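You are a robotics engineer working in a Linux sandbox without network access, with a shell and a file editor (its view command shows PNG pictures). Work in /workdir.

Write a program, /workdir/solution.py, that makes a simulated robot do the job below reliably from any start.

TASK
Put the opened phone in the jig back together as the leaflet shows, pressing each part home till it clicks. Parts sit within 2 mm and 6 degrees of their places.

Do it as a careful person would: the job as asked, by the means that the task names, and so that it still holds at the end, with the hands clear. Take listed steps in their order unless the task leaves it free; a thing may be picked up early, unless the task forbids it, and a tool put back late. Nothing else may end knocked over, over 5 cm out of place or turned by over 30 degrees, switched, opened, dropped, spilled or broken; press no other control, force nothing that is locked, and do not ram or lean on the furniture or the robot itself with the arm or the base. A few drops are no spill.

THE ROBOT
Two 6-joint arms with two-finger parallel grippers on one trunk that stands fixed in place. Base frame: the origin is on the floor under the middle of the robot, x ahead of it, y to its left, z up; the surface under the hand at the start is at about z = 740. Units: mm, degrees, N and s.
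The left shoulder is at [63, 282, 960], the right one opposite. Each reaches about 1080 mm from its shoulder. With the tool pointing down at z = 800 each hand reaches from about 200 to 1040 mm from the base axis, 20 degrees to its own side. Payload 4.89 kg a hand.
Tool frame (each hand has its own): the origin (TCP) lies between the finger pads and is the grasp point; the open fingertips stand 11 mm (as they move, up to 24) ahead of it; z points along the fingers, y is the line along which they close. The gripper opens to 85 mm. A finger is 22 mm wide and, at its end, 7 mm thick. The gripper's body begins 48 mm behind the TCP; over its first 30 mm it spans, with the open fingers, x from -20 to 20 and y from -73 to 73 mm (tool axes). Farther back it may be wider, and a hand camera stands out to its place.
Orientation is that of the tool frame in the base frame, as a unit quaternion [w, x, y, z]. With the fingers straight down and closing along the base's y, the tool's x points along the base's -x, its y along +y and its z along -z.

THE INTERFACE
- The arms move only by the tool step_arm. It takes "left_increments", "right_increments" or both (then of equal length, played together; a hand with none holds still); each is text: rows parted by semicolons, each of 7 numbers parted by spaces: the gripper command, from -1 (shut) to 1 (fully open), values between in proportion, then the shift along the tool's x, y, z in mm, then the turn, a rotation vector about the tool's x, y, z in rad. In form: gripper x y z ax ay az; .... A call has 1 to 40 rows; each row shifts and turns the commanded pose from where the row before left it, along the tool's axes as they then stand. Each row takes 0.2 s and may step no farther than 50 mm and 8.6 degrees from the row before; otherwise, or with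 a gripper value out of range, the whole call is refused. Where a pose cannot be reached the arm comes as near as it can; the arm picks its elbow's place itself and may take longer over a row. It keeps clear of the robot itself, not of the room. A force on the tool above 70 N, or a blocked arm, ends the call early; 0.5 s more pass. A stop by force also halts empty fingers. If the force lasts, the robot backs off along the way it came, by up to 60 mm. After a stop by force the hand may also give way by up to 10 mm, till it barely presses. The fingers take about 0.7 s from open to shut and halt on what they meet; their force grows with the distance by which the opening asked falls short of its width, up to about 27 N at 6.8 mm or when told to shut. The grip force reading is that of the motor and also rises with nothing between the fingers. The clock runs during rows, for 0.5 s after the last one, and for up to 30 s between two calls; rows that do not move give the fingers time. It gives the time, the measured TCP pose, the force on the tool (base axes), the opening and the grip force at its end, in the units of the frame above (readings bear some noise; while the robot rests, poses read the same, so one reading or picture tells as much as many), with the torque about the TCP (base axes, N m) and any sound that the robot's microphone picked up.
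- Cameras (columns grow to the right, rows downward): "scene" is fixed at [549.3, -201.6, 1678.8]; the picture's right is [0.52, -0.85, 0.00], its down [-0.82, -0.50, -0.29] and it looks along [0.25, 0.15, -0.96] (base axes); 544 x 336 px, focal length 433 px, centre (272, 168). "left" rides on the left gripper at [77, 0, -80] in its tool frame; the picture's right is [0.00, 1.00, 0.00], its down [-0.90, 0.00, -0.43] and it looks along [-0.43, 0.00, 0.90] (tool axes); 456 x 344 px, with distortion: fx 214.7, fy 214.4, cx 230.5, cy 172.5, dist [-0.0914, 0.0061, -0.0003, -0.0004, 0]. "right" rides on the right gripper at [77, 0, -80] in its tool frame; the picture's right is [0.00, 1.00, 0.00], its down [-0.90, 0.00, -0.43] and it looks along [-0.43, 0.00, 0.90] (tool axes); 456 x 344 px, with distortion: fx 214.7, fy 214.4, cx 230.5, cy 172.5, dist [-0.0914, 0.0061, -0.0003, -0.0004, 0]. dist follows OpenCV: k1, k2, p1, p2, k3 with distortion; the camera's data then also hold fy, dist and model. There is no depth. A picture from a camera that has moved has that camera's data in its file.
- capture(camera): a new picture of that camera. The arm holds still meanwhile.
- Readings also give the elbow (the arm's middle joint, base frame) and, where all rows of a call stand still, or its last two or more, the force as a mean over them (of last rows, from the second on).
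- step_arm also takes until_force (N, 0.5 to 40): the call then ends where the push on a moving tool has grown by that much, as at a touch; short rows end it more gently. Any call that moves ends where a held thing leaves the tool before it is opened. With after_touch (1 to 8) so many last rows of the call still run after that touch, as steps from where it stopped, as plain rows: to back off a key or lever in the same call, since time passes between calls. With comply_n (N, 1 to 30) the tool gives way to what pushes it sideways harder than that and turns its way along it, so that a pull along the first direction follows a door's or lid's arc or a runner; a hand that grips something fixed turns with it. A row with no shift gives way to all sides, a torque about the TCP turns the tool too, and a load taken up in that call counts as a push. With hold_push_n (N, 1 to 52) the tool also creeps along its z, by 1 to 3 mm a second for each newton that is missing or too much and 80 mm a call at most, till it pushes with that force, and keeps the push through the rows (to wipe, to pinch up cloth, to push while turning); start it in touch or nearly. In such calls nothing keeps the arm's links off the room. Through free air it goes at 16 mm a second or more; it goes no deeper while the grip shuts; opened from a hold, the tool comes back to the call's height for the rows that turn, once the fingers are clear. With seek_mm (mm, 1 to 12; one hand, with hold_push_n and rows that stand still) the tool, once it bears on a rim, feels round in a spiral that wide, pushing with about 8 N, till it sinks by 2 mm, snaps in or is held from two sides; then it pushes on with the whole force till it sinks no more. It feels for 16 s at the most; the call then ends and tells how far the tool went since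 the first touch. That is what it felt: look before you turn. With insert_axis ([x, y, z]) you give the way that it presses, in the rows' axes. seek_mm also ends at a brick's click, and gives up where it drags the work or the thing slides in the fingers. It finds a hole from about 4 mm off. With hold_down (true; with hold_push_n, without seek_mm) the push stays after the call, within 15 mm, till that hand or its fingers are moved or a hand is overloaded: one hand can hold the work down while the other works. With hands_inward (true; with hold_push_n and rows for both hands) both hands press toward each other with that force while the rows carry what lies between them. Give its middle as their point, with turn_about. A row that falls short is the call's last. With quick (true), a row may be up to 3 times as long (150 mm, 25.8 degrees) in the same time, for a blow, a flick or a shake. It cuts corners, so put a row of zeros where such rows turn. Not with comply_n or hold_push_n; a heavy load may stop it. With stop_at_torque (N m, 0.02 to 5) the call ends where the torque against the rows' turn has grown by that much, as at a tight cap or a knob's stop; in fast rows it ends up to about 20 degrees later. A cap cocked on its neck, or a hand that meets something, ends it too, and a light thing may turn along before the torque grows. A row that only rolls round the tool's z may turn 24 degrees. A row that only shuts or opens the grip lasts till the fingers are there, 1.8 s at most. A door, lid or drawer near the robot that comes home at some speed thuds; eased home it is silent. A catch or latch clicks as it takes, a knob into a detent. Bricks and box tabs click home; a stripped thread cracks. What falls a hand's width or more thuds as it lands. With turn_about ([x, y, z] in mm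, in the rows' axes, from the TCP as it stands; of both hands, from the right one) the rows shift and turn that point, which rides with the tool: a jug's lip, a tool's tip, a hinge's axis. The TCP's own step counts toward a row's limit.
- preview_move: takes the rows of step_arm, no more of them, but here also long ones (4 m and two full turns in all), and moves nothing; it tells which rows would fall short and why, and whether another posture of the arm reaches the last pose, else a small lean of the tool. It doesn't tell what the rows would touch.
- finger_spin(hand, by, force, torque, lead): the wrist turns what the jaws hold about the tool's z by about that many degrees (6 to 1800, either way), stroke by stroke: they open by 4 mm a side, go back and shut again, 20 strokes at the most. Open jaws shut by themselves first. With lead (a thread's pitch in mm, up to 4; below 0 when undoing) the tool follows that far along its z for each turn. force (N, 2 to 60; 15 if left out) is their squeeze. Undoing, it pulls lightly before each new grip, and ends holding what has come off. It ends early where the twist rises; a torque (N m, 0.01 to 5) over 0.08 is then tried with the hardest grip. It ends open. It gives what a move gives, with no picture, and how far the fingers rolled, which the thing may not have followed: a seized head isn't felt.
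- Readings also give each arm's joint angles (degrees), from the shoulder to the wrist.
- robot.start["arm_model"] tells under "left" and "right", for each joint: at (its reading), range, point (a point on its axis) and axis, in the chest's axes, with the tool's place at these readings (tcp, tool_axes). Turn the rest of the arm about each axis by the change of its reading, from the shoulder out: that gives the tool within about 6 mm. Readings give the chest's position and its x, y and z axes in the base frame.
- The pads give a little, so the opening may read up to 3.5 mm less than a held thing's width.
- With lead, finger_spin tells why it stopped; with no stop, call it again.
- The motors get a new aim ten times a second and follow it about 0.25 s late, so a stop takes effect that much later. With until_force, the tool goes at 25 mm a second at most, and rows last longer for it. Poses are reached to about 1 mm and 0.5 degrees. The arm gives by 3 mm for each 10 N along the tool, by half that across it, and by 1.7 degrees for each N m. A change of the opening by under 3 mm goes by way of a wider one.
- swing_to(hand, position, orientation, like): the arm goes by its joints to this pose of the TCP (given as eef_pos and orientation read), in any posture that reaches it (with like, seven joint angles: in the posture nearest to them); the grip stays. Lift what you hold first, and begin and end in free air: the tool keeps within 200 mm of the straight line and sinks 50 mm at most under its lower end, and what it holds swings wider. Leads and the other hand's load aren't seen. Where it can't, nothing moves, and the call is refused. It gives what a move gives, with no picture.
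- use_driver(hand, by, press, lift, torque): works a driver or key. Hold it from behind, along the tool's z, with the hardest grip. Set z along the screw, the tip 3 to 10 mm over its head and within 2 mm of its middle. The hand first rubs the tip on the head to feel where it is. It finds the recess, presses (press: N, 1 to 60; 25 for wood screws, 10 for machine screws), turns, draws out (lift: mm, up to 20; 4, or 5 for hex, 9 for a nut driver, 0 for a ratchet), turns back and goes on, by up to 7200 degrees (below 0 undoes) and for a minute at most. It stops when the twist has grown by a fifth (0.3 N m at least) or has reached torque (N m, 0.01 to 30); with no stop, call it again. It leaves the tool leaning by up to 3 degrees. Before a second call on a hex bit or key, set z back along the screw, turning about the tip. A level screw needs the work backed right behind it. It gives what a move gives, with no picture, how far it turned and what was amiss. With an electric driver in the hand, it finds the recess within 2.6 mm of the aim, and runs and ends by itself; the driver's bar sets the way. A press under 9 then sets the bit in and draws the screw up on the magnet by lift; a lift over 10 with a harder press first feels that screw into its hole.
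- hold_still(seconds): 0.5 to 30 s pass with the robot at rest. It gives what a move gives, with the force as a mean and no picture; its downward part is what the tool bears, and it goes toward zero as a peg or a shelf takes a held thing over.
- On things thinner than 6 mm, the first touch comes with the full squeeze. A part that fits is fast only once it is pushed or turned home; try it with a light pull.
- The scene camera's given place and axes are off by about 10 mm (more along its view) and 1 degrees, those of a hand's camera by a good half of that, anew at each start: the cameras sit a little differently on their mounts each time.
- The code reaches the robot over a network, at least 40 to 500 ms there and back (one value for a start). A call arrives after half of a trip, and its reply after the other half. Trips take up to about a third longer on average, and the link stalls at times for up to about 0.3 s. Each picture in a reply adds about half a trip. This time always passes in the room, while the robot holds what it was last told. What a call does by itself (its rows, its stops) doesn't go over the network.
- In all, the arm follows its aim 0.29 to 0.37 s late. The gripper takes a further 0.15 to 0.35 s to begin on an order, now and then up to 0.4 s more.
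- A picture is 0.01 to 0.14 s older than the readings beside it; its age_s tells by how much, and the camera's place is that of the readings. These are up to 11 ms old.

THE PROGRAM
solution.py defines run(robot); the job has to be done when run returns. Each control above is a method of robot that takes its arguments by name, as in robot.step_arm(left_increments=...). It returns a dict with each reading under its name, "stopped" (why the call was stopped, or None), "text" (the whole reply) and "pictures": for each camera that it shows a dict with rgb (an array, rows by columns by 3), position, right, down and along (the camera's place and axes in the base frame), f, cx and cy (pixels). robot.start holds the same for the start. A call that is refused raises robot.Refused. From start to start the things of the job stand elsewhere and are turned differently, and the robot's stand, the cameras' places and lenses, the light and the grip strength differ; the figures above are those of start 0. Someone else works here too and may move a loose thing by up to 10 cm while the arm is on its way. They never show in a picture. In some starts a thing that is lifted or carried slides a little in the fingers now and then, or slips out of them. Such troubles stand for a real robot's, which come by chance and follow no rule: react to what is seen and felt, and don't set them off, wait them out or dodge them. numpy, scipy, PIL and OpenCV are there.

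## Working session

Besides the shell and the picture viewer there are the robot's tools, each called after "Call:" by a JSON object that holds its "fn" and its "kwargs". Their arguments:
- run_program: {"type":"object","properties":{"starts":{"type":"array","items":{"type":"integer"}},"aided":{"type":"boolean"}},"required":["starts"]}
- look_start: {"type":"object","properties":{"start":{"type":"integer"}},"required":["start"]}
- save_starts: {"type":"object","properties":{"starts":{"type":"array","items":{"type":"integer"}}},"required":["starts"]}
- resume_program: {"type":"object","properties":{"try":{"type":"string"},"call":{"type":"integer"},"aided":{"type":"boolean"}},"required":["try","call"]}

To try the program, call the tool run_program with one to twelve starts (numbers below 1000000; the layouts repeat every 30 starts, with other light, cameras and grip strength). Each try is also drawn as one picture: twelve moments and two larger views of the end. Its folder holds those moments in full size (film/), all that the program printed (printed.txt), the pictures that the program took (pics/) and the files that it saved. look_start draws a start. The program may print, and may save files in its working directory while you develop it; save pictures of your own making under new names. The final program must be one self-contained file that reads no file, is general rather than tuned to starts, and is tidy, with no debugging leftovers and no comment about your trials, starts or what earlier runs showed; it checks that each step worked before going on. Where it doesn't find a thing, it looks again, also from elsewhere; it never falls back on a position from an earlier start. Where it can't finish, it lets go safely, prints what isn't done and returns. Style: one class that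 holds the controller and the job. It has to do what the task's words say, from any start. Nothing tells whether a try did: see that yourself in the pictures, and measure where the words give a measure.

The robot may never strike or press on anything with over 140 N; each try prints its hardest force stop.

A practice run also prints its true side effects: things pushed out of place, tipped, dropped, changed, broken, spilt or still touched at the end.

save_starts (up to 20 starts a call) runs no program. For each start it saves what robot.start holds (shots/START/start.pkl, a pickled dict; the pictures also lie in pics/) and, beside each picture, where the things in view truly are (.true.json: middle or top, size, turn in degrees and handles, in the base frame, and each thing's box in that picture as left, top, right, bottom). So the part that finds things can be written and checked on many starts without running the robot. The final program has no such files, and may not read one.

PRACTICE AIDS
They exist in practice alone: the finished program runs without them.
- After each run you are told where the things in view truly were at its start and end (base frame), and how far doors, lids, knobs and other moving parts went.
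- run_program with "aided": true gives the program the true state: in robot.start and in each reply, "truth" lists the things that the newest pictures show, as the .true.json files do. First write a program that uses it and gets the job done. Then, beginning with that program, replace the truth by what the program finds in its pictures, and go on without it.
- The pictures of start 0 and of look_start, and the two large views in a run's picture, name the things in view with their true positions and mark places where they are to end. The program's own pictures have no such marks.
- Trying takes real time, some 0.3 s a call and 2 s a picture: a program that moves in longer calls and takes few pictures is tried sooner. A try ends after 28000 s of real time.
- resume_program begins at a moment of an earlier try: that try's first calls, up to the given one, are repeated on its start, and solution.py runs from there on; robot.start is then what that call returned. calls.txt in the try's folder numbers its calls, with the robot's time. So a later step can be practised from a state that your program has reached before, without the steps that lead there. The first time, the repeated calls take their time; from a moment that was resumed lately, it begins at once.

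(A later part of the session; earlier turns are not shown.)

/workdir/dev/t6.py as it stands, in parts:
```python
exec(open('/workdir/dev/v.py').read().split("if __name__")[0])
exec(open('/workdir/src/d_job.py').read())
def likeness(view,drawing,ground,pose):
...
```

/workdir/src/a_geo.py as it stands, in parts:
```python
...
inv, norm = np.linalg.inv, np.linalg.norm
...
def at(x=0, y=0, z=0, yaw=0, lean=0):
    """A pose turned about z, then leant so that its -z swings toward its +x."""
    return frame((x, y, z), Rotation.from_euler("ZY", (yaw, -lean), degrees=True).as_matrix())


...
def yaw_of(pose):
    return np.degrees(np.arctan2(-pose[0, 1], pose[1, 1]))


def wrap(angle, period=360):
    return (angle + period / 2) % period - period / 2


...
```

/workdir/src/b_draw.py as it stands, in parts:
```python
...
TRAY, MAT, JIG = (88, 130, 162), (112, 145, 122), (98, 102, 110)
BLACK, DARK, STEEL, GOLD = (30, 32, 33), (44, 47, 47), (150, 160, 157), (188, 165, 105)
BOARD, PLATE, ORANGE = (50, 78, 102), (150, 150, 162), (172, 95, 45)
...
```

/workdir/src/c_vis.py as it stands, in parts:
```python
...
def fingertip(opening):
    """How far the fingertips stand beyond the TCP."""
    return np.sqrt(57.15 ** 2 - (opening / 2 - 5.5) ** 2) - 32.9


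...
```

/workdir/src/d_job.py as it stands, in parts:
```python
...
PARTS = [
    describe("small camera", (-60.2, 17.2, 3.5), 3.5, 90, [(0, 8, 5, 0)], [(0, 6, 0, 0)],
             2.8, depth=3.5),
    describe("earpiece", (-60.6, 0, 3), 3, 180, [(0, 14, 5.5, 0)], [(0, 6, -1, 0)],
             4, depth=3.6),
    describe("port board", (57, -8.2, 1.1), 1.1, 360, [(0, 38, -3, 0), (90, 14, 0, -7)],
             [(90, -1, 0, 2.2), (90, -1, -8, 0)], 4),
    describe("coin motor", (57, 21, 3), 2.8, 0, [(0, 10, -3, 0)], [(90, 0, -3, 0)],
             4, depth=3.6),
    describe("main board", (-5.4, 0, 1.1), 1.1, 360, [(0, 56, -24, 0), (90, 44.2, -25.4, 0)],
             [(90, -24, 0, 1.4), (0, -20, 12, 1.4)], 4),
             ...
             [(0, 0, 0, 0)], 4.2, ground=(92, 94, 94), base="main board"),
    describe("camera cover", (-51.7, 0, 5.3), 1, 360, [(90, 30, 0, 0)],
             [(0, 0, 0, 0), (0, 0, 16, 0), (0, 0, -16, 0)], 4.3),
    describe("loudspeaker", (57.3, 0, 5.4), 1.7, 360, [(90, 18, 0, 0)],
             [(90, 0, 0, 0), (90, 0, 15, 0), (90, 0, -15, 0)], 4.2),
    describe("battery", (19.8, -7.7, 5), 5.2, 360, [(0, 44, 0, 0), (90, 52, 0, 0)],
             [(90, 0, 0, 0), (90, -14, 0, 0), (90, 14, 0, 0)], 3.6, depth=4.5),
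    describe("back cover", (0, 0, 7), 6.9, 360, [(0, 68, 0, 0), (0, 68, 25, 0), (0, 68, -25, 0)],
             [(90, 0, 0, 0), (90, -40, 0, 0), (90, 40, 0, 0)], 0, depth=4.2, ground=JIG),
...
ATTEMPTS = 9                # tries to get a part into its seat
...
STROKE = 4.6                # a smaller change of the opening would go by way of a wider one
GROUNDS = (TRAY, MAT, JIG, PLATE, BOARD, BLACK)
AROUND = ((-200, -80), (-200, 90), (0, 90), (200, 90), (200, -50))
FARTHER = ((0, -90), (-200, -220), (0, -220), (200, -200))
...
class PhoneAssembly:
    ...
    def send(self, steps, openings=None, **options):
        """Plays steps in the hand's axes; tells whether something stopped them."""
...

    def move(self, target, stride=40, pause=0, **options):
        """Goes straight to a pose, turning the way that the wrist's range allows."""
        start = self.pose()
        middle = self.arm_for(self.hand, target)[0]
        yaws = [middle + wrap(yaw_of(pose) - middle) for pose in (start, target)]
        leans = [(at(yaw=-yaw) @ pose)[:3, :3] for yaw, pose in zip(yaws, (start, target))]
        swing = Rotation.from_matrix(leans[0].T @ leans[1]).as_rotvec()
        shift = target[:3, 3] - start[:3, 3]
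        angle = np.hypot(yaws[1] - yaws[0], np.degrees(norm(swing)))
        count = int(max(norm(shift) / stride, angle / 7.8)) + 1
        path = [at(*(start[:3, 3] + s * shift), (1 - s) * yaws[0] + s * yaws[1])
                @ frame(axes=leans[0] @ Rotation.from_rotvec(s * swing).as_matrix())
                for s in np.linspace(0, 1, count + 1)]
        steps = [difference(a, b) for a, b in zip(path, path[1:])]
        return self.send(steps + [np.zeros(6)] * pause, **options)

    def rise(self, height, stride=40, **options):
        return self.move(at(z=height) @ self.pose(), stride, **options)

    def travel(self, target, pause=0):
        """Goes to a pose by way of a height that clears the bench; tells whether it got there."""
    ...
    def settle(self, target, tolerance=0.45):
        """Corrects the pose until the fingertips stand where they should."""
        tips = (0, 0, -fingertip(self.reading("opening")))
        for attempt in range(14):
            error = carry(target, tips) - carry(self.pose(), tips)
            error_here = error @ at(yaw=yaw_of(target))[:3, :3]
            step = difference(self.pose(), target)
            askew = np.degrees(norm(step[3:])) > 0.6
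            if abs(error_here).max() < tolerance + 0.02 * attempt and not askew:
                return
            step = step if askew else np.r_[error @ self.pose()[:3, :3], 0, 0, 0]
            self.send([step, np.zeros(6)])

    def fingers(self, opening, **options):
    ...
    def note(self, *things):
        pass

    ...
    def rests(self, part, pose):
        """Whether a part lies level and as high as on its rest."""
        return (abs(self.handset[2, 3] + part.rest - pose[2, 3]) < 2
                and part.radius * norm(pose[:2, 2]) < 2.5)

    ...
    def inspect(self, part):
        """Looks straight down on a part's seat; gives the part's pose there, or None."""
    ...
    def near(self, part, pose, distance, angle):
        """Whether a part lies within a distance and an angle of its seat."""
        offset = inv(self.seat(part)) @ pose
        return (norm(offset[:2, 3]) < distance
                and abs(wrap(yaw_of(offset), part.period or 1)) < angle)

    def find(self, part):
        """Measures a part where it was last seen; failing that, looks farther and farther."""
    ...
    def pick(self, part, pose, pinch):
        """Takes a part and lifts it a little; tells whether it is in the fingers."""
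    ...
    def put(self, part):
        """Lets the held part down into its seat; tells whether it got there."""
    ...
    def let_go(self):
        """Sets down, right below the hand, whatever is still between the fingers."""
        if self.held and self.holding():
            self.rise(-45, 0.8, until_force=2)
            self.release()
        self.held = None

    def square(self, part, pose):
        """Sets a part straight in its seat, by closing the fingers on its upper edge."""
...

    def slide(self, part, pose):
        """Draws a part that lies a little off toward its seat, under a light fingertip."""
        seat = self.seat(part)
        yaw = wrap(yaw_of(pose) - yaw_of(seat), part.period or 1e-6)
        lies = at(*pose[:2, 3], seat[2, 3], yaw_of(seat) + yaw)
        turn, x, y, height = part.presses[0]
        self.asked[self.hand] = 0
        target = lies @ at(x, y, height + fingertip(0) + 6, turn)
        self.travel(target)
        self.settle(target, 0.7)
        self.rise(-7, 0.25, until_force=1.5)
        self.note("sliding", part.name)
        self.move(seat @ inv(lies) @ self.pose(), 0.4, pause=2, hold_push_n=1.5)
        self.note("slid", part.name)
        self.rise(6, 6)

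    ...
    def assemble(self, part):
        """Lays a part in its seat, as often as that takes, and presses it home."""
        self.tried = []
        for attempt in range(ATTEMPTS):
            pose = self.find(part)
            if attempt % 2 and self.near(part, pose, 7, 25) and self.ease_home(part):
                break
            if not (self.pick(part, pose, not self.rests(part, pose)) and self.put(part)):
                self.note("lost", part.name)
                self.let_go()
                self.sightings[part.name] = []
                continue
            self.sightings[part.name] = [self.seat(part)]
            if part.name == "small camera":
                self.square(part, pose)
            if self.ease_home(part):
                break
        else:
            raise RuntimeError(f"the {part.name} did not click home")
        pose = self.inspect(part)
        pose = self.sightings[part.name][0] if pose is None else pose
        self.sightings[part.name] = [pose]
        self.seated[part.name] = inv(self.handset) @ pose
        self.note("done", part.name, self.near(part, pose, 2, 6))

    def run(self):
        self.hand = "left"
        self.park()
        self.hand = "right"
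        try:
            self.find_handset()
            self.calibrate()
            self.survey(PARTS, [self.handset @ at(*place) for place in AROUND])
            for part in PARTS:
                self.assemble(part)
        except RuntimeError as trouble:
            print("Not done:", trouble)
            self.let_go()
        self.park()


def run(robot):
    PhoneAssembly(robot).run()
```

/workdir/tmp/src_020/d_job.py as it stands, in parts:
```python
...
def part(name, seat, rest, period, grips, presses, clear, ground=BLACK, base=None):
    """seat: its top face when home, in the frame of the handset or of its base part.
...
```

```bash
cd /workdir && cat src/b_draw.py; cat dev/sum2.py; cat dev/rep.py; cat dev/x6.py; cat dev/xbase.py
```

```text
# ---------------------------------------------------------------- what the things look like

# A drawing lists patches, later ones on top: outline, height, colour (None for an opening) and
# the height of the wall under its edge (None where the edge is not one to measure).
TRAY, MAT, JIG = (88, 130, 162), (112, 145, 122), (98, 102, 110)
BLACK, DARK, STEEL, GOLD = (30, 32, 33), (44, 47, 47), (150, 160, 157), (188, 165, 105)
BOARD, PLATE, ORANGE = (50, 78, 102), (150, 150, 162), (172, 95, 45)

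HANDSET = [(box(*clamp), 0, ORANGE, 3) for clamp in (
    (-58, -37.8, 33, 42), (37.8, 58, 33, 42), (-58, -37.8, -42, -33), (37.8, 58, -42, -33),
    (-77.9, -69, -20, 20), (69, 77.9, -20, 20))] + [
    (box(-70.5, 70.5, -34.5, 34.5, (9, 9, 9, 9)), 2.8, BLACK, None),
    (box(-53, 46.2, -29, 29), 0, PLATE, None),
    (box(-39, -18.2, -7.05, 11.5), 0, (115, 92, 52), 0),
    (box(2.55, 6.55, -23.3, 4.6), 0, (78, 82, 78), 0),
    (box(28.55, 32.55, -23.3, 4.6), 0, (78, 82, 78), 0)]


def can(x, y):
    holes = [(disc(i * x / 2, j * y / 2, 0.55), 0, DARK, 0) for i in (-1, 1) for j in (-1, 1)]
    return [(box(-x, x, -y, y), 0, STEEL, 2.4)] + holes


DRAWINGS = {
    "small camera": [(box(-4, 4, -4, 4), 0, (35, 37, 39), 3.5),
                     (disc(0, 0, 1.7), 0.4, (60, 63, 80), 0)],
    "earpiece": [(box(-3, 3, -7, 7), 0, STEEL, 3), (box(-1.5, 1.5, -5, 5), 0, BLACK, 0)],
    "port board": [(box(-7, 7, -19, 19), 0, (64, 98, 56), 1.1),
                   (disc(0, -10, 3.5), 0.2, (160, 135, 65), 0),
                   (box(2, 7, 5.5, 12.5), 2.2, STEEL, None)],
    "coin motor": [(disc(0, 0, 5), 0, (135, 115, 62), 3), (disc(0, 0, 2.5), 0.2, BLACK, 0)],
    "main board": [
        (np.array([(47.5, 28), (-47.5, 28), (-47.5, -28), (-3.3, -28), (-3.3, 17.6),
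                   (47.5, 17.6)]), 0, BOARD, 1.1),
        (box(-26.4, -8.2, 8.8, 23), 1.3, (170, 178, 178), 1.3),
        (box(-25.3, -9.3, 9.9, 21.9), 1.3, DARK, 0),
        (box(-44.1, -34.9, -21.8, -14.6), 1.3, (170, 178, 178), 1.3),
        (box(-43, -36, -20.7, -15.7), 1.3, DARK, 0),
        (box(-29.5, -4.3, -24.5, -6.3), 1.4, STEEL, 1.4),
        (box(-28.4, -5.4, -23.4, -7.4), 1.2, DARK, 0),
        (box(-42.4, -36.4, -2, 2), 0.1, GOLD, 0),
        (box(38.8, 44.4, 20, 25.6), 0.9, DARK, 1)] + [
        (box(x - 1.3, x + 1.3, y - 0.7, y + 0.7), 0.5, GOLD, 0)
        for x in (-22.2, -17.7, -13.2) for y in (-17.4, -13.4)],
    "small can": can(6.5, 5.5),
    "large can": can(11, 9),
    "sim card": [(np.array([(11, 7.5), (-11, 7.5), (-11, -7.5), (7.5, -7.5), (11, -4)]),
                  0, (162, 60, 54), 1),
                 (box(-9, 9, 2.05, 5.25), 0.2, (205, 203, 197), 0)],
    "large camera": [(box(-5.5, 5.5, -5.5, 5.5), 0, STEEL, 3.6),
                     (disc(0, 0, 4.1), 0.2, DARK, 0), (disc(0, 0, 2.2), 0.4, (58, 61, 88), 0)],
    "camera cover": [(box(-15, 15, -30.7, 30.7, (0, 6, 6, 0)), 0, (100, 105, 107), 2),
                     (box(0.3, 13.3, -6.5, 6.5), 0, None, -1)] + [
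        (box(-11, 9, y - 0.8, y + 0.8), 0.1, GOLD, 0) for y in (-23.2, -18.2, 22.8)],
    "loudspeaker": [(box(-9, 9, -30.7, 30.7, (6, 0, 0, 6)), 0, DARK, 2),
                    (box(-5.5, 5.5, -22, -5), 0.2, STEEL, 0),
                    (box(-4.9, -2.2, 12, 18), 0.2, (170, 118, 52), 0)],
    "battery": [(box(-26, 26, -22, 22), 0, (165, 170, 162), 5),
                (box(-26, -19, -22, 22), 0, ORANGE, 5)],
    "back cover": [(box(-70, 70, -34, 34, (9, 9, 9, 9)), 0, (50, 113, 120), 4),
                   (disc(-45, 0, 6.8), 0.4, STEEL, 0), (disc(-45, 0, 5.2), 0.6, DARK, 0)] + [
        (box(x - 0.5, x + 0.5, -20, -7), 0.2, (25, 58, 62), None) for x in (52.6, 54.9, 57.1, 59.4)],
}


"""one line per part: the sequence of true poses"""
import sys,re,glob
D={}
for d in sorted(sum((glob.glob('/workdir/runs/%s*'%a) for a in sys.argv[1].split(',')),[])):
    txt='\n'.join(l.rstrip() for l in open(d+'/printed.txt') if l.strip()); blocks=re.split(r'\n(?===)',txt)
    if 'Traceback' in txt: print(d,txt[txt.index('Traceback'):][-700:])
    for b in blocks[1:]:
        ls=b.split('\n'); name=ls[0][3:].split(' t ')[0]; o=[]
        for l in ls[1:]:
            l=l.strip(); w=l.split()[0]; N=[[float(x) for x in g.split()] for g in re.findall(r'\[([-\d\. e+]*)\]',l)]; t=re.findall(r'tilt (\d+)',l)
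            if w=='INJECT': o.append('inj(%.1f,%.1f,%.0f)'%(N[0][0],N[0][1],N[0][3]))
            elif w=='inspected':
                y=(N[1][2]+45)%90-45 if len(N)>1 else 0
                o.append('[%.1f,%.1f,%s%s]'%(N[0][0],N[0][1],'%.0f/%.0f'%(N[0][2],y) if name!='coin motor' else '',' t'+t[-1] if t and int(t[-1])>2 else ''))
            elif w=='HEARD': o.append(l[7:l.index(']')].replace("'",''))
            elif w=='slid': o.append('S')
            elif w=='squared': o.append('Q')
            elif w=='pressed': o.append('P')
            elif w=='touched': o.append('T')
            elif w=='measured': o.append('m')
            elif w=='gripped': o.append('G%s'%(re.search(r'lean (\d+)',l)[1] if 'lean 0' not in l else ''))
            elif w=='over': o.append('t'+t[-1] if t and int(t[-1])>4 else '')
            elif w in('LOST','STOPPED','blocked','GAVE','Not','survey','DROP','turned'): o.append(w if w!='DROP' else l)
            elif w=='done' and 'False' in l: o.append('OFF')
        D.setdefault(name,[]).append('  %-4s'%d.split('start')[-1]+' '.join(x for x in o if x))
for k,v in D.items():
    if len(sys.argv)<3 or k in sys.argv[2:]: print(k); print('\n'.join(v))
"""offline replay helpers"""
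import sys,glob,pickle,re
exec(''.join(open(f).read() for f in sorted(glob.glob('/workdir/src/[a-d]_*.py'))))
np.set_printoptions(suppress=True,precision=2,linewidth=190)
TRUE = {'port board':'green port board','main board':'blue main board','small can':'small shield can','large can':'large shield can','camera cover':'grey camera cover','loudspeaker':'black loudspeaker','battery':'orange-tipped battery','back cover':'teal back cover'}
P={p.name:p for p in PARTS}
def loadf(f):
    v=Record(**pickle.load(open(f,'rb'))); v.image=v.image.astype(np.float32); v.file=f; return v
def load(run,n): return loadf(glob.glob('/workdir/runs/%s/v%03d_*.pkl'%(run,n))[0])
def views(run,who,name): return [loadf(f) for f in sorted(glob.glob('/workdir/runs/%s/v*_%s_%s.pkl'%(run,who,name.replace(' ','_'))))]
def tr(v,name): return v.truth.get(TRUE.get(name,name))
def truepose(v,name,z=None):
    t=tr(v,name); return t and at(t['centre'][0],t['centre'][1],t['foot_top_z'][1] if z is None else z,t['yaw'])
def rel(T,ref): q=inv(ref)@T; return np.r_[q[:3,3],yaw_of(q)]
def runs(*pats): return sorted(d.split('/')[-1] for p in pats for d in glob.glob('/workdir/runs/%s*'%p))
def patchshare(vs,part,ground,pose):
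    E=edges_of(part.drawing,ground); T=[trace(v,E,pose,0.8) for v in vs]; out=[]
    for k in np.unique(E.patch):
        m=E.patch==k; out.append('%d:%.0f/%.0f'%(k,sum((t.weight*(t.found&(abs(t.offset)<.45)))[m].sum() for t in T),sum((t.weight*t.usable)[m].sum() for t in T)))
    return ' '.join(out)
def overlay(v,part,ground,pose,half=60,sc=5,gain=1):
    E=edges_of(part.drawing,ground); t=trace(v,E,pose,1.3)
    u,w=np.round(project(v,pose[:3,3])); im=cv2.getRectSubPix(v.image,(2*half,2*half),(u+.5,w+.5))
    im=np.ascontiguousarray(np.clip(gain*cv2.resize(im,None,fx=sc,fy=sc,interpolation=cv2.INTER_CUBIC),0,255)[...,::-1].astype(np.uint8))
    px=(project(v,carry(pose,E.points+(t.offset*t.found)[:,None]*E.normals))-(u-half+1,w-half+1)+.5)*sc
    for p,f,us,o in zip(px,t.found,t.usable,t.offset):
        if us: cv2.circle(im,tuple(map(int,p)),1,(0,255,0) if f and abs(o)<.45 else (0,255,255) if f else (0,0,255),-1)
    return im
class Y(Logged):
    rng=None; err=None; done=()
    def seat(self,part):
        s=super().seat(part)
        return s if self.err is None else s@self.err
    def put(self,part):
        if part.name not in self.done:
            self.done+=(part.name,); r=self.rng
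            if r.random()<0.6 or not part.period: a=r.uniform(0,7); d=r.uniform(2.2,3.2); e=(d*np.cos(a),d*np.sin(a),0,0)
            else: e=(0,0,0,r.choice([-1,1])*min(9,200/part.radius))
            if part.name=='small camera': e=(r.uniform(-1,1),r.uniform(-1,1),0,r.choice([-9,9]))
            print('  INJECT',np.round(e,1)); self.err=at(*e)
        try: return super().put(part)
        finally: self.err=None
    def square(self,part,pose):
        self.inspect(part); super().square(part,pose)
    def assemble(self,part):
        try: super().assemble(part)
        except RuntimeError as e:
            print('  GAVE UP',e); self.let_go()
            if part.name=='main board': raise
            self.seated[part.name]=inv(self.handset)@self.seat(part); self.sounds.append('snap')
def run(robot):
    j=Y(robot); j.rng=np.random.default_rng(int(abs(robot.start['left_eef_pos'][0])*10)); j.run()
run=guarded(run)
ATTEMPTS=3

P={p.name:p for p in PARTS}
class X(Logged):
    def begin(self):
        self.hand='left'; self.park(); self.hand='right'
        self.handset=at(742.67,-49.71,753,-45)
        self.look(self.handset,0,330,10); self.all=dict(self.truth)
        self.calibrate()
    def tp(self,name):
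        t=self.truth.get(TRUE.get(name,name)) or self.all[TRUE.get(name,name)]
        return at(t['centre'][0],t['centre'][1],753+P[name].rest,t['yaw'])
    def st(self,ref):
        return '%s f%s op %.1f/%.1f'%(difference(ref,self.pose())[:3],np.array(self.reading('ft_force')),self.reading('opening'),self.reading('grasp_force'))
```

```bash
cd /workdir && python3 dev/sum2.py 020,022; python3 dev/seats.py 017 020 022; cat dev/seats.py
```

```text
small camera
  1   m G [-0.7,-0.4,1/0] snap P [-0.4,-0.2,0/0]
  17  m G [-0.7,-0.3,1/0] snap P [-0.9,-0.3,-1/0]
  2   m G [-0.8,0.7,-1/1] snap P [-0.7,0.5,-1/1]
  3   m G t5 [-0.7,0.7,2/9] snap P [-0.7,0.7,5/9]
  4   m G t11 [-1.3,-0.5,4/5] snap P [-1.4,-0.2,2/5]
  10  m G inj(0.7,-0.3,9) [-0.7,0.7,3/7] Q [-1.1,0.7,3/7] snap P [-0.9,0.6,2/6]
  11  m G inj(0.9,0.6,9) T [-1.0,0.5,2/7] Q [-0.3,-0.0,0/7] snap P [-0.8,0.0,-0/7]
  12  m G inj(0.1,-0.3,9) T [-0.5,0.3,2/7] Q [-0.5,1.0,3/7] snap P [-0.6,0.8,2/7]
  6   m G inj(0.9,-0.7,9) [-0.7,0.5,2/8] Q [-0.6,0.5,4/8] snap S [-0.3,0.4,0/8] [-0.3,0.1,2/8]
  7   m G inj(-0.0,-0.8,9) [-1.1,0.5,7/9] Q [-0.8,0.5,-8/-10] snap S [-0.0,-0.0,-4/-9] [-0.2,-0.2,-4/-9]
  9   m G inj(-0.7,0.2,9) T [-0.2,0.4,3/9] Q [-0.3,0.6,2/9] snap P [-0.2,0.9,1/8]
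earpiece
  1   m G t5 [-0.7,-0.1,-2/-2] snap P [-0.2,-0.1,-2/-2]
  17  m G [-0.7,-0.7,0/1] snap P [-0.7,-0.8,0/0]
  2   m G t5 [-0.8,0.1,-0/0] snap P [-0.5,-0.2,-0/0]
  3   m G [-0.9,0.7,0/1] snap P [-1.1,0.5,1/1]
  4   m G [-1.4,-0.9,-3/-2] snap P [-1.0,-1.0,-2/-2]
  10  m G inj(0.0,0.0,-9) [-1.2,0.3,-4/-4] snap S [-0.2,-0.1,-2/-2] [-0.2,0.1,-2/-2]
  11  m G inj(2.3,1.2,0) [2.3,1.5,-0/0] snap S [-0.3,0.2,-0/0] [-0.5,0.1,-0/0]
  12  m G inj(0.0,0.0,-9) [-0.8,0.4,-5/-6] snap S [-0.8,0.5,-3/-4] [-0.7,0.3,-4/-4]
  6   m G inj(0.0,0.0,-9) [-0.0,-0.1,-6/-6] snap S [-0.0,0.1,-5/-5] [-0.2,0.0,-4/-5]
  7   m G inj(-2.5,-1.3,0) T [-1.1,-0.2,-2/-1 t27] snap P [-0.3,-0.3,-1/-1]
  9   m G inj(0.0,0.0,9) [-0.0,1.0,-2/-3] snap P [-0.1,0.5,-3/-3]
port board
  1   m G t20 [-0.2,0.2,-4/-4] snap P [0.4,0.1,-2/-2]
  17  m G T [1.1,0.1,1/1] snap P [1.1,0.6,-0/1]
  2   m G [-0.6,0.6,0/0] snap P [0.2,0.7,0/0]
  3   m G T [-0.3,0.4,2/2] snap P [0.3,-0.3,1/1]
  4   m G t7 T [-0.8,0.9,4/5] P snap P [-0.0,1.3,2/3]
  10  m G inj(-1.9,1.3,0) T [0.6,0.8,5/4] S [0.2,0.3,2/1] snap P [0.2,0.6,1/1]
  11  m G inj(-1.3,2.6,0) T [0.7,0.4,1/1] snap P [0.5,0.6,1/1]
  12  m G inj(0.0,0.0,9) T [0.2,0.2,-6/-6] S [0.5,0.1,-2/-3] snap P [0.7,0.7,-0/-1]
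  6   m G inj(-0.6,-2.6,0) T [0.3,-2.5,-2/-2] snap S [1.0,-0.2,-1/-2] [0.4,0.1,-1/-2]
  7   m G inj(-0.4,-2.4,0) T [-0.2,-2.5,-0/-1] snap S [0.2,0.5,-0/-1] [0.2,0.4,-0/-1]
  9   m G inj(-0.7,2.4,0) [-1.0,1.4,3/3] S [0.6,-0.1,5/5 t3] S snap [0.3,-0.1,2/1] [0.7,-0.2,1/1]
coin motor
  1   m G t7 [-2.8,-0.2, t5] blocked G20 LOST m blocked G20 LOST m blocked G20 LOST m blocked G20 LOST m snap P [0.3,0.7,]
  17  m G [-1.2,1.0,] snap P [-0.6,0.9,]
  2   m G10 [-0.6,-0.2,] snap P [-0.3,-0.2,]
  3   m G T [0.5,0.3,] snap P [0.4,0.2,]
  4   m G14 t5 [0.2,1.3,] snap P [-1.0,1.1,]
  10  m G inj(-0.3,-2.2,0) [-0.4,-0.1,] snap P [-0.4,0.2,]
  11  m G2 inj(-0.6,-2.6,0) [-0.9,-1.7, t4] snap S [-0.3,0.2,] [-0.6,0.1,]
  12  m G6 inj(-1.0,2.7,0) [-1.8,2.4, t6] snap S [-0.2,0.4,] [-0.3,0.5,]
  6   m G inj(-2.4,-0.6,0) T [0.2,0.2,] snap P [0.5,0.2,]
  7   m G10 inj(-1.0,-2.8,0) T [-0.5,0.5,] snap P [-0.6,0.4,]
  9   m G inj(1.6,-2.0,0) T [-0.2,0.1,] snap P [0.2,-0.2,]
main board
  1   m G [-0.1,0.0,0/0] snap P [-0.1,-0.1,0/0]
  17  m G T [-0.5,-0.4,-1/-1] snap P [-0.4,-0.2,-0/-1]
  2   m G T [-0.2,0.1,0/0] snap P [-0.2,0.1,1/0]
  3   m G [-0.1,0.3,0/-0] snap P [-0.2,0.6,0/-0]
  4   m G T [-0.9,-0.4,-1/0] snap P [-0.4,-0.6,-1/0]
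  10  m G inj(-1.9,-1.6,0) T [-2.6,-1.7,1/0] S [-0.0,-0.1,0/0] snap P [0.1,0.7,0/0]
  11  m G inj(0.0,0.0,-4) [-0.7,-1.6,-2/-3] S [-0.1,-1.1,-1/-2] snap P [-0.2,-0.5,-1/-1]
  12  m G inj(2.4,0.4,0) [1.7,0.1,1/0] S [-1.1,-0.1,1/0] snap P [-0.7,0.2,1/0]
  6   m G inj(3.0,-0.5,0) [2.5,-0.2,0/0] S [-0.4,0.5,1/0] snap P [0.1,0.3,1/0]
  7   m G inj(1.3,-2.6,0) T [1.1,-2.7,0/0] snap S [-0.5,0.7,1/1] [-0.2,1.2,1/1]
  9   m G inj(2.6,1.3,0) STOPPED LOST survey m m G20 [-0.3,0.1,1/0] snap P [-0.2,0.1,1/0]
small can
  1   m G [0.0,0.1,-1/0] snap P [0.0,-0.0,-0/0]
  17  m G [0.0,-0.2,0/-0] snap P [0.1,-0.2,0/-0]
  2   m G T [-0.1,-0.4,0/1] snap P [-0.1,-0.1,-0/1]
  3   m G t5 [0.2,-0.3,2/2] snap P [0.3,-0.0,2/1]
  4   m G [0.1,-0.7,-1/-0] snap P [0.1,-0.5,-1/-0]
  10  m G inj(-2.9,0.9,0) [-4.0,0.5,0/-0] snap S [-0.2,-0.1,4/4] [-0.3,0.3,4/4]
  11  m m G inj(2.4,1.5,0) T [2.6,2.0,1/-0 t7] snap S [0.4,0.2,-0/-0] [0.6,0.3,-0/-0]
  12  m G inj(0.0,0.0,-9) [0.8,0.7,-11/-11] snap S [0.6,0.1,-10/-10] [0.7,0.3,-9/-10] OFF
  6   m G inj(2.5,-0.3,0) [2.8,-0.2,0/0] snap S [-0.3,-0.0,1/0] [-0.2,-0.0,1/0]
  7   m G inj(2.2,1.9,0) [1.9,2.0,-0/-1 t7] snap S [-0.2,-0.1,-0/-1] [-0.1,-0.1,-0/-1]
  9   m G inj(1.9,1.7,0) [2.0,2.9,-0/-1 t7] snap S [0.4,0.4,-1/-1] [0.3,0.5,-1/-1]
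large can
  1   m G [-0.3,0.2,-0/0] snap P [-0.5,0.4,-0/0]
  17  m G t6 [-0.4,-0.2,-1/-1] snap P [0.0,-0.2,-1/-1]
  2   m G [-0.3,-0.0,4/4] snap P [-0.2,-0.4,4/4]
  3   m G [0.4,-0.2,-0/1] snap P [0.5,-0.3,0/1]
  4   m G [0.3,0.4,-1/-0] snap P [0.1,0.3,-1/-0]
  10  m G inj(-1.0,2.7,0) t8 T [-1.0,1.9,0/-0] snap S [-0.4,0.1,0/1] [-0.3,-0.0,0/1]
  11  m m G inj(0.0,0.0,-9) T [0.2,0.1,-9/-9] snap S [0.3,0.1,-4/-4] [0.3,0.0,-4/-4]
  12  m G inj(1.2,-2.7,0) T [0.7,-2.4,-0/0] snap S [0.7,-0.0,3/2] [0.7,0.0,2/2]
  6   m G inj(0.0,0.0,9) [-0.1,0.2,9/9] snap S [-0.2,0.4,3/2] [0.1,0.4,3/2]
  7   m G inj(0.0,0.0,-9) [0.4,-0.8,-9/-9] snap S [-0.1,-0.3,-6/-6] [-0.2,-0.5,-6/-6]
  9   m G inj(0.0,0.0,9) [0.4,0.2,9/10] snap S [0.2,0.4,5/5] [0.2,0.4,5/5]
large camera
  1   m G [-0.2,-0.2,0/0] snap P [-0.6,-0.5,0/0]
  17  m G [0.1,0.0,-2/-3] snap P [-0.2,-0.2,-2/-3]
  2   m G [-0.2,0.2,-1/-0] snap P [-0.3,-0.0,-0/-0]
  3   m G [0.4,0.0,-0/-0] snap P [0.5,-0.1,-0/-0]
  4   m G [0.2,-0.0,0/2] snap P [0.1,-0.4,0/2]
  10  m G inj(2.2,0.7,0) [2.0,0.8,-1/-0] snap S [-0.0,-0.4,-0/-0] [-0.1,-0.4,-0/-0]
  11  m G inj(-0.5,-2.5,0) [-0.0,-2.2,0/1] snap S [0.2,0.5,-1/-1] [0.2,0.6,-2/-1]
  12  m G inj(-2.8,0.8,0) [-2.0,0.2,-0/0] snap S [-0.8,-0.1,0/0 t3] [-0.9,0.1,0/0 t3]
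  6   m G inj(0.0,0.0,9) [-0.1,0.6,8/9] snap S [0.2,0.5,8/8] [0.1,0.5,8/8] OFF
  7   m G inj(-1.6,2.0,0) [-1.1,2.1,0/0] snap S [-0.1,-0.5,0/0] [-0.3,-0.4,0/0]
  9   m G inj(0.0,0.0,9) [0.2,-0.1,9/10] snap S [0.3,0.3,2/3] [0.3,0.4,2/3]
sim card
  1   m G6 [-0.6,-0.7,-2/-2] snap P [-0.5,0.3,-2/-2]
  17  m G [0.9,0.4,2/1] snap P [-0.0,0.1,1/1]
  2   m G20 [-0.5,-0.1,0/1] snap P [-0.4,0.2,-0/1]
  3   m G6 [0.1,-0.1,-1/-1] snap P [0.0,0.2,-1/-0]
  4   m G20 [0.5,0.0,-1/1] snap P [0.1,0.0,-1/1]
  10  m G inj(-2.0,2.4,0) [-1.8,2.3,0/-0] snap S [-0.3,-0.7,-0/-0] [-0.3,-0.5,-1/-0]
  11  m G8 inj(0.0,0.0,9) [0.2,0.5,9/10] snap S [-0.3,0.2,10/10] [-0.3,0.1,9/10] OFF
  12  m G14 inj(0.0,0.0,9) [0.7,0.2,9/9] snap S [0.2,0.3,1/2] [0.4,0.0,1/2]
  6   m G inj(2.1,1.6,0) [1.7,2.5,-0/-1] snap S [-0.8,0.2,-0/-1] [-0.7,0.1,-0/-1]
  7   m G22 inj(0.1,-2.8,0) [-0.6,-0.1,-0/0] snap P [-1.0,-0.2,0/0]
  9   m G4 inj(-0.2,2.3,0) [-0.3,0.0,-0/-0] snap P [-0.4,0.5,-0/-0]
camera cover
  1   m G [-0.1,-0.1,1/1] snap P [0.1,-0.1,1/1]
  17  m G [-0.0,-0.1,-0/-0] snap P [-0.2,0.1,-0/-0]
  2   m G [-0.6,-0.3,-0/0] snap P [-0.4,-0.0,0/0]
  3   m G [0.1,0.6,0/-0] snap P [-0.3,0.5,0/-0]
  4   m G [-0.1,-0.9,1/2] snap P [-0.1,-0.9,1/2]
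  10  m m G2 inj(-2.8,1.0,0) [-2.3,3.1,-1/-1] S [-2.7,2.4,-1/-1] S [-2.4,2.1,-1/-1] S [-2.4,2.2,-1/-1] S m m [-2.3,2.2,-1/-1] S [-2.5,2.6,-0/0] S [-2.3,2.1,-1/-1] S [-2.4,2.0,-1/-1] S G20 [-1.1,-0.2,-0/0] snap P [-0.5,0.0,0/0]
  11  m G inj(0.0,0.0,-6) [-0.6,-0.2,-1/-1] snap P [-0.6,-0.5,-1/-1]
  12  m G inj(0.0,0.0,6) [-0.7,0.2,5/5] S [-0.4,0.1,2/2] snap P [-0.6,0.4,1/1]
  6   m G inj(0.0,0.0,6) [0.2,0.3,5/5] S [-0.2,0.0,2/2] snap P [-0.3,0.2,2/2]
  7   m G inj(0.0,0.0,6) T [0.0,0.6,6/6] S [0.4,0.2,3/3] snap P pop [0.2,-0.3,0/0]
  9   m G inj(-2.4,-0.6,0) [-2.6,-1.1,2/1] S [0.1,-0.7,0/0] snap P [-0.3,-0.3,0/0]
loudspeaker
  1   m G t5 [0.4,0.2,0/0] snap P [0.5,0.2,0/0]
  17  m G [0.1,0.5,-1/-0] snap P [0.2,0.6,-1/-0]
  2   m G t5 T [0.3,0.3,0/0] snap P [0.3,0.6,0/0]
  3   m G [0.4,-0.2,-0/-1] snap P [0.1,0.1,-0/-1]
  4   m G [-0.5,0.6,-1/0] snap P [0.3,1.2,-0/0]
  10  m G inj(0.0,0.0,-6) [-0.0,-0.2,-4/-5] S [-0.1,0.1,-1/-1] snap P [-0.0,-0.3,-1/-1]
  11  m G inj(0.0,0.0,6) T [0.1,0.4,5/5] snap S [0.5,0.2,2/2] [0.3,0.5,2/2]
  12  m G inj(2.0,-1.1,0) [2.7,-1.3,-0/0] snap S [-0.3,0.9,3/3] [-0.1,0.7,3/3]
  6   m G inj(-2.8,0.1,0) [-3.4,0.7,-1/-1 t5] m m survey m m m survey m m survey m m m GAVE
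  7   m G inj(0.0,0.0,6) [0.4,0.4,5/5] snap S [0.3,0.4,1/1] P P P S [0.5,0.1,1/1] P P P S [0.1,-0.6,0/0] P P P S m survey m m m survey m m m survey m m m GAVE
  9   m G inj(-1.8,1.6,0) [-0.8,2.1,1/0 t12] S [0.5,2.8,2/2] S [0.4,3.0,2/1] S [0.7,3.0,1/1] S m survey m m m survey m m survey m m m GAVE
battery
  1   m G [-0.1,0.1,-0/0] snap P [0.1,0.5,-0/0]
  17  m G T [0.3,-0.2,-0/1] snap P [0.3,0.3,-0/1]
  2   m G T [0.4,-0.2,0/0] snap P [0.3,-0.3,-0/0]
  3   m G [0.2,0.3,-0/-0] snap P [-0.2,0.3,-0/-0]
  4   m G STOPPED LOST m survey m blocked G20 LOST m blocked G20 LOST m blocked G20 LOST m blocked G20 LOST m blocked G20 LOST m blocked G20 LOST m Not
  10  m G inj(0.0,0.0,-6) [-0.1,0.1,-0/-1] snap P [0.2,0.4,-1/-1]
  11  m G inj(-2.5,1.8,0) T [-2.3,1.2,-1/-1] snap S [0.3,0.1,0/0] [0.4,0.2,0/0]
  12  m G inj(2.9,-0.3,0) T [0.4,0.5,-0/0] snap P [0.4,0.1,0/0]
  6   snap m G inj(1.3,-2.1,0) T [1.3,-0.7,-4/-3 t6] S [0.2,-0.1,-1/0 t6] P P P snap [0.8,0.6,1/1]
  7   snap m G inj(-2.0,0.8,0) T [-1.7,-0.4,-0/0] snap S [0.4,0.1,-0/0] [0.3,0.4,-0/0]
  9   snap m G inj(0.0,0.0,-6) [0.3,0.1,0/0] snap P [0.5,-0.1,0/0]
back cover
  1   m G [-0.3,0.6,-0/0] snap P [-0.4,0.4,-0/0]
  17  m survey m survey m survey m Not
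  2   m G [-0.1,-0.4,-0/0] snap P [-0.8,0.3,-0/0]
  3   m survey m survey m survey m G [-0.0,-0.3,0/-0] snap P [-0.3,0.2,0/-0]
  10  m G inj(-2.1,0.8,0) T [-3.0,1.3,-0/0] S [0.3,-0.3,-0/0] snap P [0.2,0.0,-0/0]
  11  m G inj(0.0,0.0,3) pop [-0.7,0.3,2/2] snap P [-0.6,0.5,2/2]
  12  m G inj(-0.7,-3.1,0) T [-0.9,-3.7,0/0 t3] S [-1.0,-2.1,0/0 t3] S [-0.4,0.1,0/0] snap P [-0.1,0.3,-0/0]
  6   m G inj(0.0,0.0,-3) pop LOST pop survey m m [-0.1,-0.7,-5/-3 t6] m m snap STOPPED P [-0.6,0.8,-4/-3 t5] m m
  7   m G inj(0.3,-3.0,0) T [-0.7,-3.3,-0/0] S [-0.0,0.4,-0/0] snap, snap P [-0.0,0.3,-0/0]
  9   m G inj(0.0,0.0,3) [0.1,0.0,2/2] P snap P [0.5,0.5,1/1]
small camera  12 est [-0.61  0.27] sd [0.36 0.44] | true [-0.56  0.23] max d 1.4 yaw rms 6.2 max 9
earpiece      12 est [-0.44 -0.05] sd [0.37 0.46] | true [-0.45 -0.13] max d 1.4 yaw rms 2.3 max 5
port board    12 est [0.46 0.42] sd [0.29 0.43] | true [0.54 0.36] max d 1.8 yaw rms 1.4 max 3
coin motor    12 est [-0.21  0.32] sd [0.44 0.42] | true [-0.04  0.27] max d 1.3 yaw rms 0.0 max 0
main board    12 est [-0.22  0.18] sd [0.19 0.48] | true [-0.14 -0.29] max d 0.9 yaw rms 0.4 max 1
small can     12 est [0.09 0.04] sd [0.3  0.26] | true [ 0.19 -0.01] max d 1.3 yaw rms 3.1 max 10
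large can     12 est [ 0.06 -0.  ] sd [0.33 0.3 ] | true [ 0.08 -0.08] max d 0.8 yaw rms 2.8 max 6
large camera  12 est [-0.1  -0.02] sd [0.38 0.37] | true [ 0.11 -0.17] max d 1.0 yaw rms 2.7 max 8
sim card      12 est [-0.28  0.08] sd [0.37 0.24] | true [-0.01  0.11] max d 1.1 yaw rms 3.1 max 10
camera cover  12 est [-0.27 -0.06] sd [0.25 0.4 ] | true [-0.1  -0.16] max d 1.2 yaw rms 1.0 max 2
loudspeaker    9 est [0.21 0.41] sd [0.18 0.42] | true [0.42 0.3 ] max d 1.7 yaw rms 1.4 max 3
battery       11 est [0.29 0.23] sd [0.24 0.25] | true [ 0.1  -0.11] max d 0.8 yaw rms 0.5 max 1
back cover    10 est [-0.27  0.31] sd [0.4  0.27] | true [0.08 0.18] max d 1.6 yaw rms 1.2 max 3
import re,glob,sys,numpy as np
np.set_printoptions(suppress=True,precision=2,linewidth=190)
D={}
for f in sorted(sum((glob.glob('/workdir/runs/%s*/printed.txt'%a) for a in sys.argv[1:]),[])):
    for b in re.split(r'\n(?===)',open(f).read())[1:]:
        if 'done' not in b: continue
        name=b[3:].split(' t ')[0]; I=[re.findall(r'\[([^\]]*)\]',l) for l in b.split('\n') if 'inspected' in l]
        if not I or len(I[-1])<2: continue
        e,t=(np.array(x.split(),float) for x in I[-1][:2]); t[2]=(t[2]+45)%90-45 if name!='coin motor' else 0
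        D.setdefault(name,[]).append(np.r_[e,t])
for k,v in D.items():
    v=np.array(v); print('%-13s'%k,'%2d'%len(v),'est',v[:,:2].mean(0),'sd',v[:,:2].std(0),'| true',v[:,3:5].mean(0),'max d %.1f'%np.hypot(v[:,3],v[:,4]).max(),'yaw rms %.1f max %.0f'%(np.sqrt((v[:,5]**2).mean()),abs(v[:,5]).max()))
```

```bash
cd /workdir && ls runs | tail -30; ls runs/022_start9 | head -20; cat dev/v.py; cat dev/ei.py; cat dev/ev.py
```

```text
011_start0
012_start0
013_start0
014_start0
014_start5
014_start8
015_start5
016_start5
017_start5
018_start5
019_start5
020_start1
020_start17
020_start2
020_start3
020_start4
021_start0
021_start1
021_start17
021_start2
021_start3
021_start4
021_start5
021_start8
022_start10
022_start11
022_start12
022_start6
022_start7
022_start9
calls.txt
film
film.png
pics
printed.txt
solution.py
v001_find_handset_start.pkl
v002_calibrate_start.pkl
v003_calibrate_start.pkl
v004_calibrate_start.pkl
v005_calibrate_start.pkl
v006_calibrate_start.pkl
v007_calibrate_start.pkl
v008_calibrate_start.pkl
v009_calibrate_start.pkl
v010_survey_start.pkl
v011_survey_start.pkl
v012_survey_start.pkl
v013_survey_start.pkl
v014_survey_start.pkl
"""v.py run_dir x0,x1,y0,y1,scale,cols  n n n ...   (crop of logged views);  crop 'p:NAME,half,scale,cols' centres on the true part"""
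import sys,glob,pickle
exec(open('/workdir/dev/off.py').read())
TRUE = {'port board':'green port board','main board':'blue main board','small can':'small shield can','large can':'large shield can','camera cover':'grey camera cover','loudspeaker':'black loudspeaker','battery':'orange-tipped battery','back cover':'teal back cover'}
def load(run,n):
    f=glob.glob('/workdir/runs/%s/v%03d_*.pkl'%(run,n))[0]
    v=Record(**pickle.load(open(f,'rb'))); v.image=v.image.astype(np.float32); v.file=f; return v
def truepose(v,name):
    t=v.truth.get(TRUE.get(name,name))
    return t and at(t['centre'][0],t['centre'][1],t['foot_top_z'][1],t['yaw'])
if __name__=='__main__':
    run=sys.argv[1]; spec=sys.argv[2]; ims=[]
    for n in sys.argv[3:]:
        if ':' in n: run,n=n.split(':')
        v=load(run,int(n))
        if spec.startswith('p:'):
            name,h,sc,cols=spec[2:].split(','); h,sc,cols=int(h),int(sc),int(cols)
            u,w=project(v,truepose(v,name)[:3,3]); im=cv2.getRectSubPix(v.image,(2*h,2*h),(round(u)+.5,round(w)+.5))
        else:
            x0,x1,y0,y1,sc,cols=[int(a) for a in spec.split(',')]; im=v.image[y0:y1,x0:x1]
        im=cv2.resize(im,None,fx=sc,fy=sc,interpolation=cv2.INTER_CUBIC)[...,::-1]
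        im=np.ascontiguousarray((255*(np.clip(im,0,255)/255.)**0.75).astype(np.uint8)); cv2.putText(im,run[-7:]+' '+v.file.split('/')[-1][:-4],(2,12),0,0.42,(0,255,255),1); ims.append(im)
    while len(ims)%cols: ims.append(ims[0]*0)
    cv2.imwrite('/workdir/tmp/a.png',np.vstack([np.hstack(ims[i:i+cols]) for i in range(0,len(ims),cols)]))
exec(open('/workdir/dev/rep.py').read())
def insp(v,part,seat):
    hits=match(v,part.drawing,part.ground,seat,5,range(-15,16,3) if part.period else [0])
    pose,share=fit([v],edges_of(part.drawing,part.ground),hits[0][1],(2,2,.01,.01,.01,8 if part.period else .01))
    return hits[0][0],share,pose
for k,part in enumerate(PARTS):
    o=[];neg=[]
    for run in runs(*(sys.argv[1:] or ('020','017'))):
        for v in views(run,'inspect',part.name):
            seat=v.handset@v.seated.get(part.base,np.eye(4))@part.seat; t=truepose(v,part.name)
            m,q,pose=insp(v,part,seat)
            if t is not None: e=rel(t,pose); o.append([m,q,e[0],e[1],wrap(e[3],part.period or 1e-6)])
        for v in views(run,'inspect',PARTS[k-1].name)[-1:] if k else views(run,'calibrate','start')[-1:]:
            seat=v.handset@(at(-5.4,0,1.1) if part.base else np.eye(4))@part.seat
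            if in_sight(v,seat[:3,3]): neg.append(insp(v,part,seat)[:2])
    v=np.array(o); print('%-13s'%part.name,len(v),'min m %.2f q %.2f'%(v[:,0].min(),v[:,1].min()),'bias',v[:,2:].mean(0),'sd',v[:,2:].std(0),'empty max',np.max(neg,0) if neg else '')
"""positives and negatives for measure, cached guesses"""
exec(open('/workdir/dev/rep.py').read())
import os
R=runs('020','017','014')
def guess_for(vs,part,guess,yaws):
    spots=[]
    for v in vs:
        hits=[(*h,g) for g in (TRAY,MAT,JIG,BOARD) for h in match(v,part.drawing,g,guess,14,yaws)]
        if not hits: return None
        score,guess,ground=max(hits,key=lambda h:h[0]); spots.append(guess[:3,3]); yaws=range(-12,13,3) if part.period else [0]
    return score,at(*np.mean(spots,0),yaw_of(guess)),ground
if not os.path.exists('tmp/cases.pkl'):
    cases=[]; rng=np.random.default_rng(0)
    for run in R:
        for part in PARTS:
            vs=views(run,'measure',part.name)[:2]
            if len(vs)<2 or not tr(vs[0],part.name): continue
            g=truepose(vs[0],part.name,753+part.rest); files=[v.file for v in vs]
            cases.append((True,part.name,files,g,guess_for(vs,part,g,range(-12,13,3) if part.period else [0])))
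            for k in rng.permutation(13)[:3]:
                o=PARTS[k]
                if o is part: continue
                c=at(g[0,3],g[1,3],753+o.rest); h=guess_for(vs,o,c,range(0,o.period or 1,10))
                t=truepose(vs[0],o.name)
                if h and (t is None or norm((t-h[1])[:2,3])>8): cases.append((False,o.name,files,part.name,h))
    pickle.dump(cases,open('tmp/cases.pkl','wb'))
cases=pickle.load(open('tmp/cases.pkl','rb')); pos={}; neg=[]
for ok,name,files,g,(m,guess,ground) in cases:
    part=P[name]; vs=[loadf(f) for f in files]
    slack=(3,3,.1,.01,.01) if ok else (3,3,2,4,4)
    pose,q=fit(vs,edges_of(part.drawing,ground),guess,(*slack,6 if part.period else .01))
    if ok: e=rel(g,pose); pos.setdefault(name,[]).append([m,q,e[0],e[1],wrap(e[3],part.period or 1e-6)])
    else: neg.append((round(q,2),round(m,2),name,g))
for k,v in pos.items(): v=np.array(v); print('%-13s'%k,len(v),'min m %.2f q %.2f mean q %.2f'%(v[:,0].min(),v[:,1].min(),v[:,1].mean()),'bias',v[:,2:].mean(0),'sd',v[:,2:].std(0))
for n in sorted(neg)[::-1][:12]: print(*n,end=' | ')
print(len(neg),np.percentile([n[0] for n in neg],(50,90,97)))
```

```bash
cd /workdir && cp -r src tmp/src_022 && python3 - <<'E'
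import re
s=open('src/d_job.py').read()
def sub(a,b,n=1):
    global s
    assert s.count(a)==n,(a,s.count(a))
    s=s.replace(a,b)
sub('(-60.2, 17.2, 3.5)','(-60.9, 17.6, 3.5)')
sub('(-60.6, 0, 3)','(-61.1, 0, 3)')
sub('(57, -8.2, 1.1)','(57.5, -7.8, 1.1)')
sub('(57, 21, 3)','(56.9, 21.3, 3)')
sub('(-5.4, 0, 1.1)','(-5.55, 0, 1.1)')
sub('(-51.7, 0, 5.3)','(-51.9, -0.1, 5.3)')
sub('(57.3, 0, 5.4)','(57.6, 0.3, 5.4)')
sub('(19.8, -7.7, 5)','(20, -7.65, 5)')
sub('(0, 0, 7), 6.9','(0, 0.2, 7), 6.9')
sub('''(90, 0, -15, 0)], 4.2),''','''(90, 0, -15, 0)], 4.2, ground=DARK),''')
# square out
a=s.index('    def square(self'); b=s.index('    def slide(self')
s=s[:a]+s[b:]
sub('''            if part.name == "small camera":
                self.square(part, pose)
''','')
sub('''        """Corrects the pose until the fingertips stand where they should."""''','''        """Corrects the pose until the fingertips stand right; tells whether a touch stopped it."""''')
sub('''and not askew:
                return
''','''and not askew:
                break
''')
sub('''            self.send([step, np.zeros(6)])
''','''            if self.send([step, np.zeros(6)], until_force=4):
                return True
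        return False
''')
sub('def move(self, target, stride=40, pause=0, **options):','def move(self, target, stride=40, pause=0, sweep=7.8, **options):')
sub('angle / 7.8','angle / sweep')
a=s.index('    def slide(self'); b=s.index('    def run(self')
s=s[:a]+'''    def touch(self, place, spot, height, stride, force):
        """Brings the shut fingertips down on a spot of a part, until they bear on it."""
        turn, x, y, z = spot
        target = place @ at(x, y, z + fingertip(0) + height, turn)
        self.asked[self.hand] = 0
        if self.travel(target) and not self.settle(target, 0.8):
            self.rise(-height - 2, stride, until_force=force)

    def slide(self, part, pose, push):
        """Draws a part that lies a little off toward its seat, under a light fingertip."""
        seat = self.seat(part)
        yaw = wrap(yaw_of(pose) - yaw_of(seat), part.period or 1e-6)
        lies = at(*pose[:2, 3], seat[2, 3], yaw_of(seat) + yaw)
        self.touch(lies, part.presses[0], 6, 0.25, 1.2)
        self.note("sliding", part.name)
        self.move(seat @ inv(lies) @ self.pose(), 0.4, pause=2, sweep=1.5, hold_push_n=push)
        self.note("slid", part.name)
        self.rise(6, 6)

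    def press(self, part):
        """Presses a part with the shut fingertips; tells whether it clicked."""
        clicks = self.clicks()
        for spot in part.presses:
            self.touch(self.seat(part), spot, 4.5, 0.5, 3)
            if self.clicks() == clicks:
                self.send([np.zeros(6)] * 4, hold_push_n=8)
            self.note("pressed", part.name)
            self.rise(6, 6)
            if self.clicks() > clicks:
                return True
        return False

    def ease_home(self, part, clicks):
        """Checks how a part lies in its seat, sets it right and presses it; tells if it clicked."""
        for push, distance, angle in EASING:
            pose = self.inspect(part)
            if pose is None or not self.near(part, pose, 7, 25):
                return False
            self.sightings[part.name] = [pose]
            if self.clicks() > clicks or self.near(part, pose, distance, angle) and self.press(part):
                return True
            self.slide(part, pose, push)
        return self.clicks() > clicks

    def clicks(self):
        return self.sounds.count("snap")

    def mend(self):
        """Presses the seated parts again, the last first, while one was heard to come loose."""
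        suspects = [part for part in PARTS if part.name in self.seated]
        while self.clicks() - self.sounds.count("pop") < len(self.seated):
            if not suspects:
                raise RuntimeError("a part came loose and did not click home again")
            self.press(suspects.pop())

    def assemble(self, part):
        """Lays a part in its seat, as often as that takes, and presses it home."""
        self.tried, clicks = [], self.clicks()
        for attempt in range(ATTEMPTS):
            pose = self.find(part)
            if attempt % 2 and self.near(part, pose, 7, 25) and self.ease_home(part, clicks):
                break
            if not (self.pick(part, pose, not self.rests(part, pose)) and self.put(part)):
                self.note("lost", part.name)
                self.let_go()
                self.sightings[part.name] = []
                continue
            self.sightings[part.name] = [self.seat(part)]
            if self.ease_home(part, clicks):
                break
        else:
            raise RuntimeError(f"the {part.name} did not click home")
        pose = self.inspect(part)
        pose = self.sightings[part.name][0] if pose is None else pose
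        self.sightings[part.name] = [pose]
        self.seated[part.name] = inv(self.handset) @ pose
        self.note("done", part.name, self.near(part, pose, 2, 6))
        self.mend()

'''+s[b:]
sub('''GROUNDS = (TRAY, MAT, JIG, PLATE, BOARD, BLACK)
''','''EASING = ((1.3, 1.5, 3.5), (2, 1.6, 4.2), (3.5, 1.8, 4.8), (5, 1.9, 5.5))
GROUNDS = (TRAY, MAT, JIG, PLATE, BOARD, BLACK, DARK)
''')
open('src/d_job.py','w').write(s)
E
python3 dev/ei.py 020 022 2>&1 | tail -14
sed -i 's/4.2, ground=DARK),/4.2, ground=BLACK),/' src/d_job.py; python3 dev/ei.py 020 022 | grep loud;  sed -i 's/(90, 0, -15, 0)\], 4.2, ground=BLACK),/(90, 0, -15, 0)], 4.2, ground=DARK),/' src/d_job.py; grep -n "ground=DARK" src/d_job.py
```

```text
small camera  30 min m 0.36 q 0.72 bias [ 0.06 -0.2   3.39] sd [0.3  0.34 3.66] empty max [0.36 0.63]
earpiece      26 min m 0.60 q 0.98 bias [-0.03 -0.18  0.06] sd [0.43 0.39 0.5 ] empty max [0.27 0.57]
port board    28 min m 0.56 q 0.51 bias [ 0.02 -0.11  0.1 ] sd [0.59 0.31 1.2 ] empty max [0.4  0.67]
coin motor    24 min m 0.59 q 0.85 bias [ 0.08 -0.15 -0.  ] sd [0.46 0.27 0.  ] empty max [0.24 0.56]
main board    27 min m 0.47 q 0.57 bias [ 0.36 -0.4  -0.21] sd [0.41 0.3  0.38] empty max [0.3  0.23]
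small can     28 min m 0.54 q 0.77 bias [ 0.04 -0.05 -0.15] sd [0.35 0.21 0.51] empty max [0.29 0.67]
large can     28 min m 0.65 q 0.93 bias [ 0.07 -0.06  0.01] sd [0.33 0.33 0.35] empty max [0.45 0.65]
large camera  28 min m 0.55 q 0.85 bias [ 0.11 -0.12  0.2 ] sd [0.34 0.31 0.53] empty max [0.29 0.42]
sim card      26 min m 0.67 q 0.49 bias [ 0.26 -0.05  0.28] sd [0.43 0.31 0.52] empty max [0.19 0.48]
camera cover  34 min m 0.34 q 0.75 bias [ 0.25 -0.11  0.01] sd [0.34 0.3  0.33] empty max [0.07 0.29]
loudspeaker   28 min m 0.66 q 1.00 bias [ 0.18 -0.21 -0.25] sd [0.46 0.36 0.34] empty max [0.41 0.5 ]
battery       23 min m 0.62 q 0.53 bias [-0.28 -0.17  0.2 ] sd [0.41 0.28 0.37] empty max [0.48 0.92]
back cover    22 min m 0.46 q 0.54 bias [ 0.42 -0.13  0.29] sd [0.41 0.42 0.48] empty max [0.17 0.43]
loudspeaker   28 min m 0.26 q 0.71 bias [ 0.16 -0.23 -0.01] sd [0.44 0.34 0.38] empty max [0.12 0.41]
43:             [(90, 0, 0, 0), (90, 0, 15, 0), (90, 0, -15, 0)], 4.2, ground=DARK),
```

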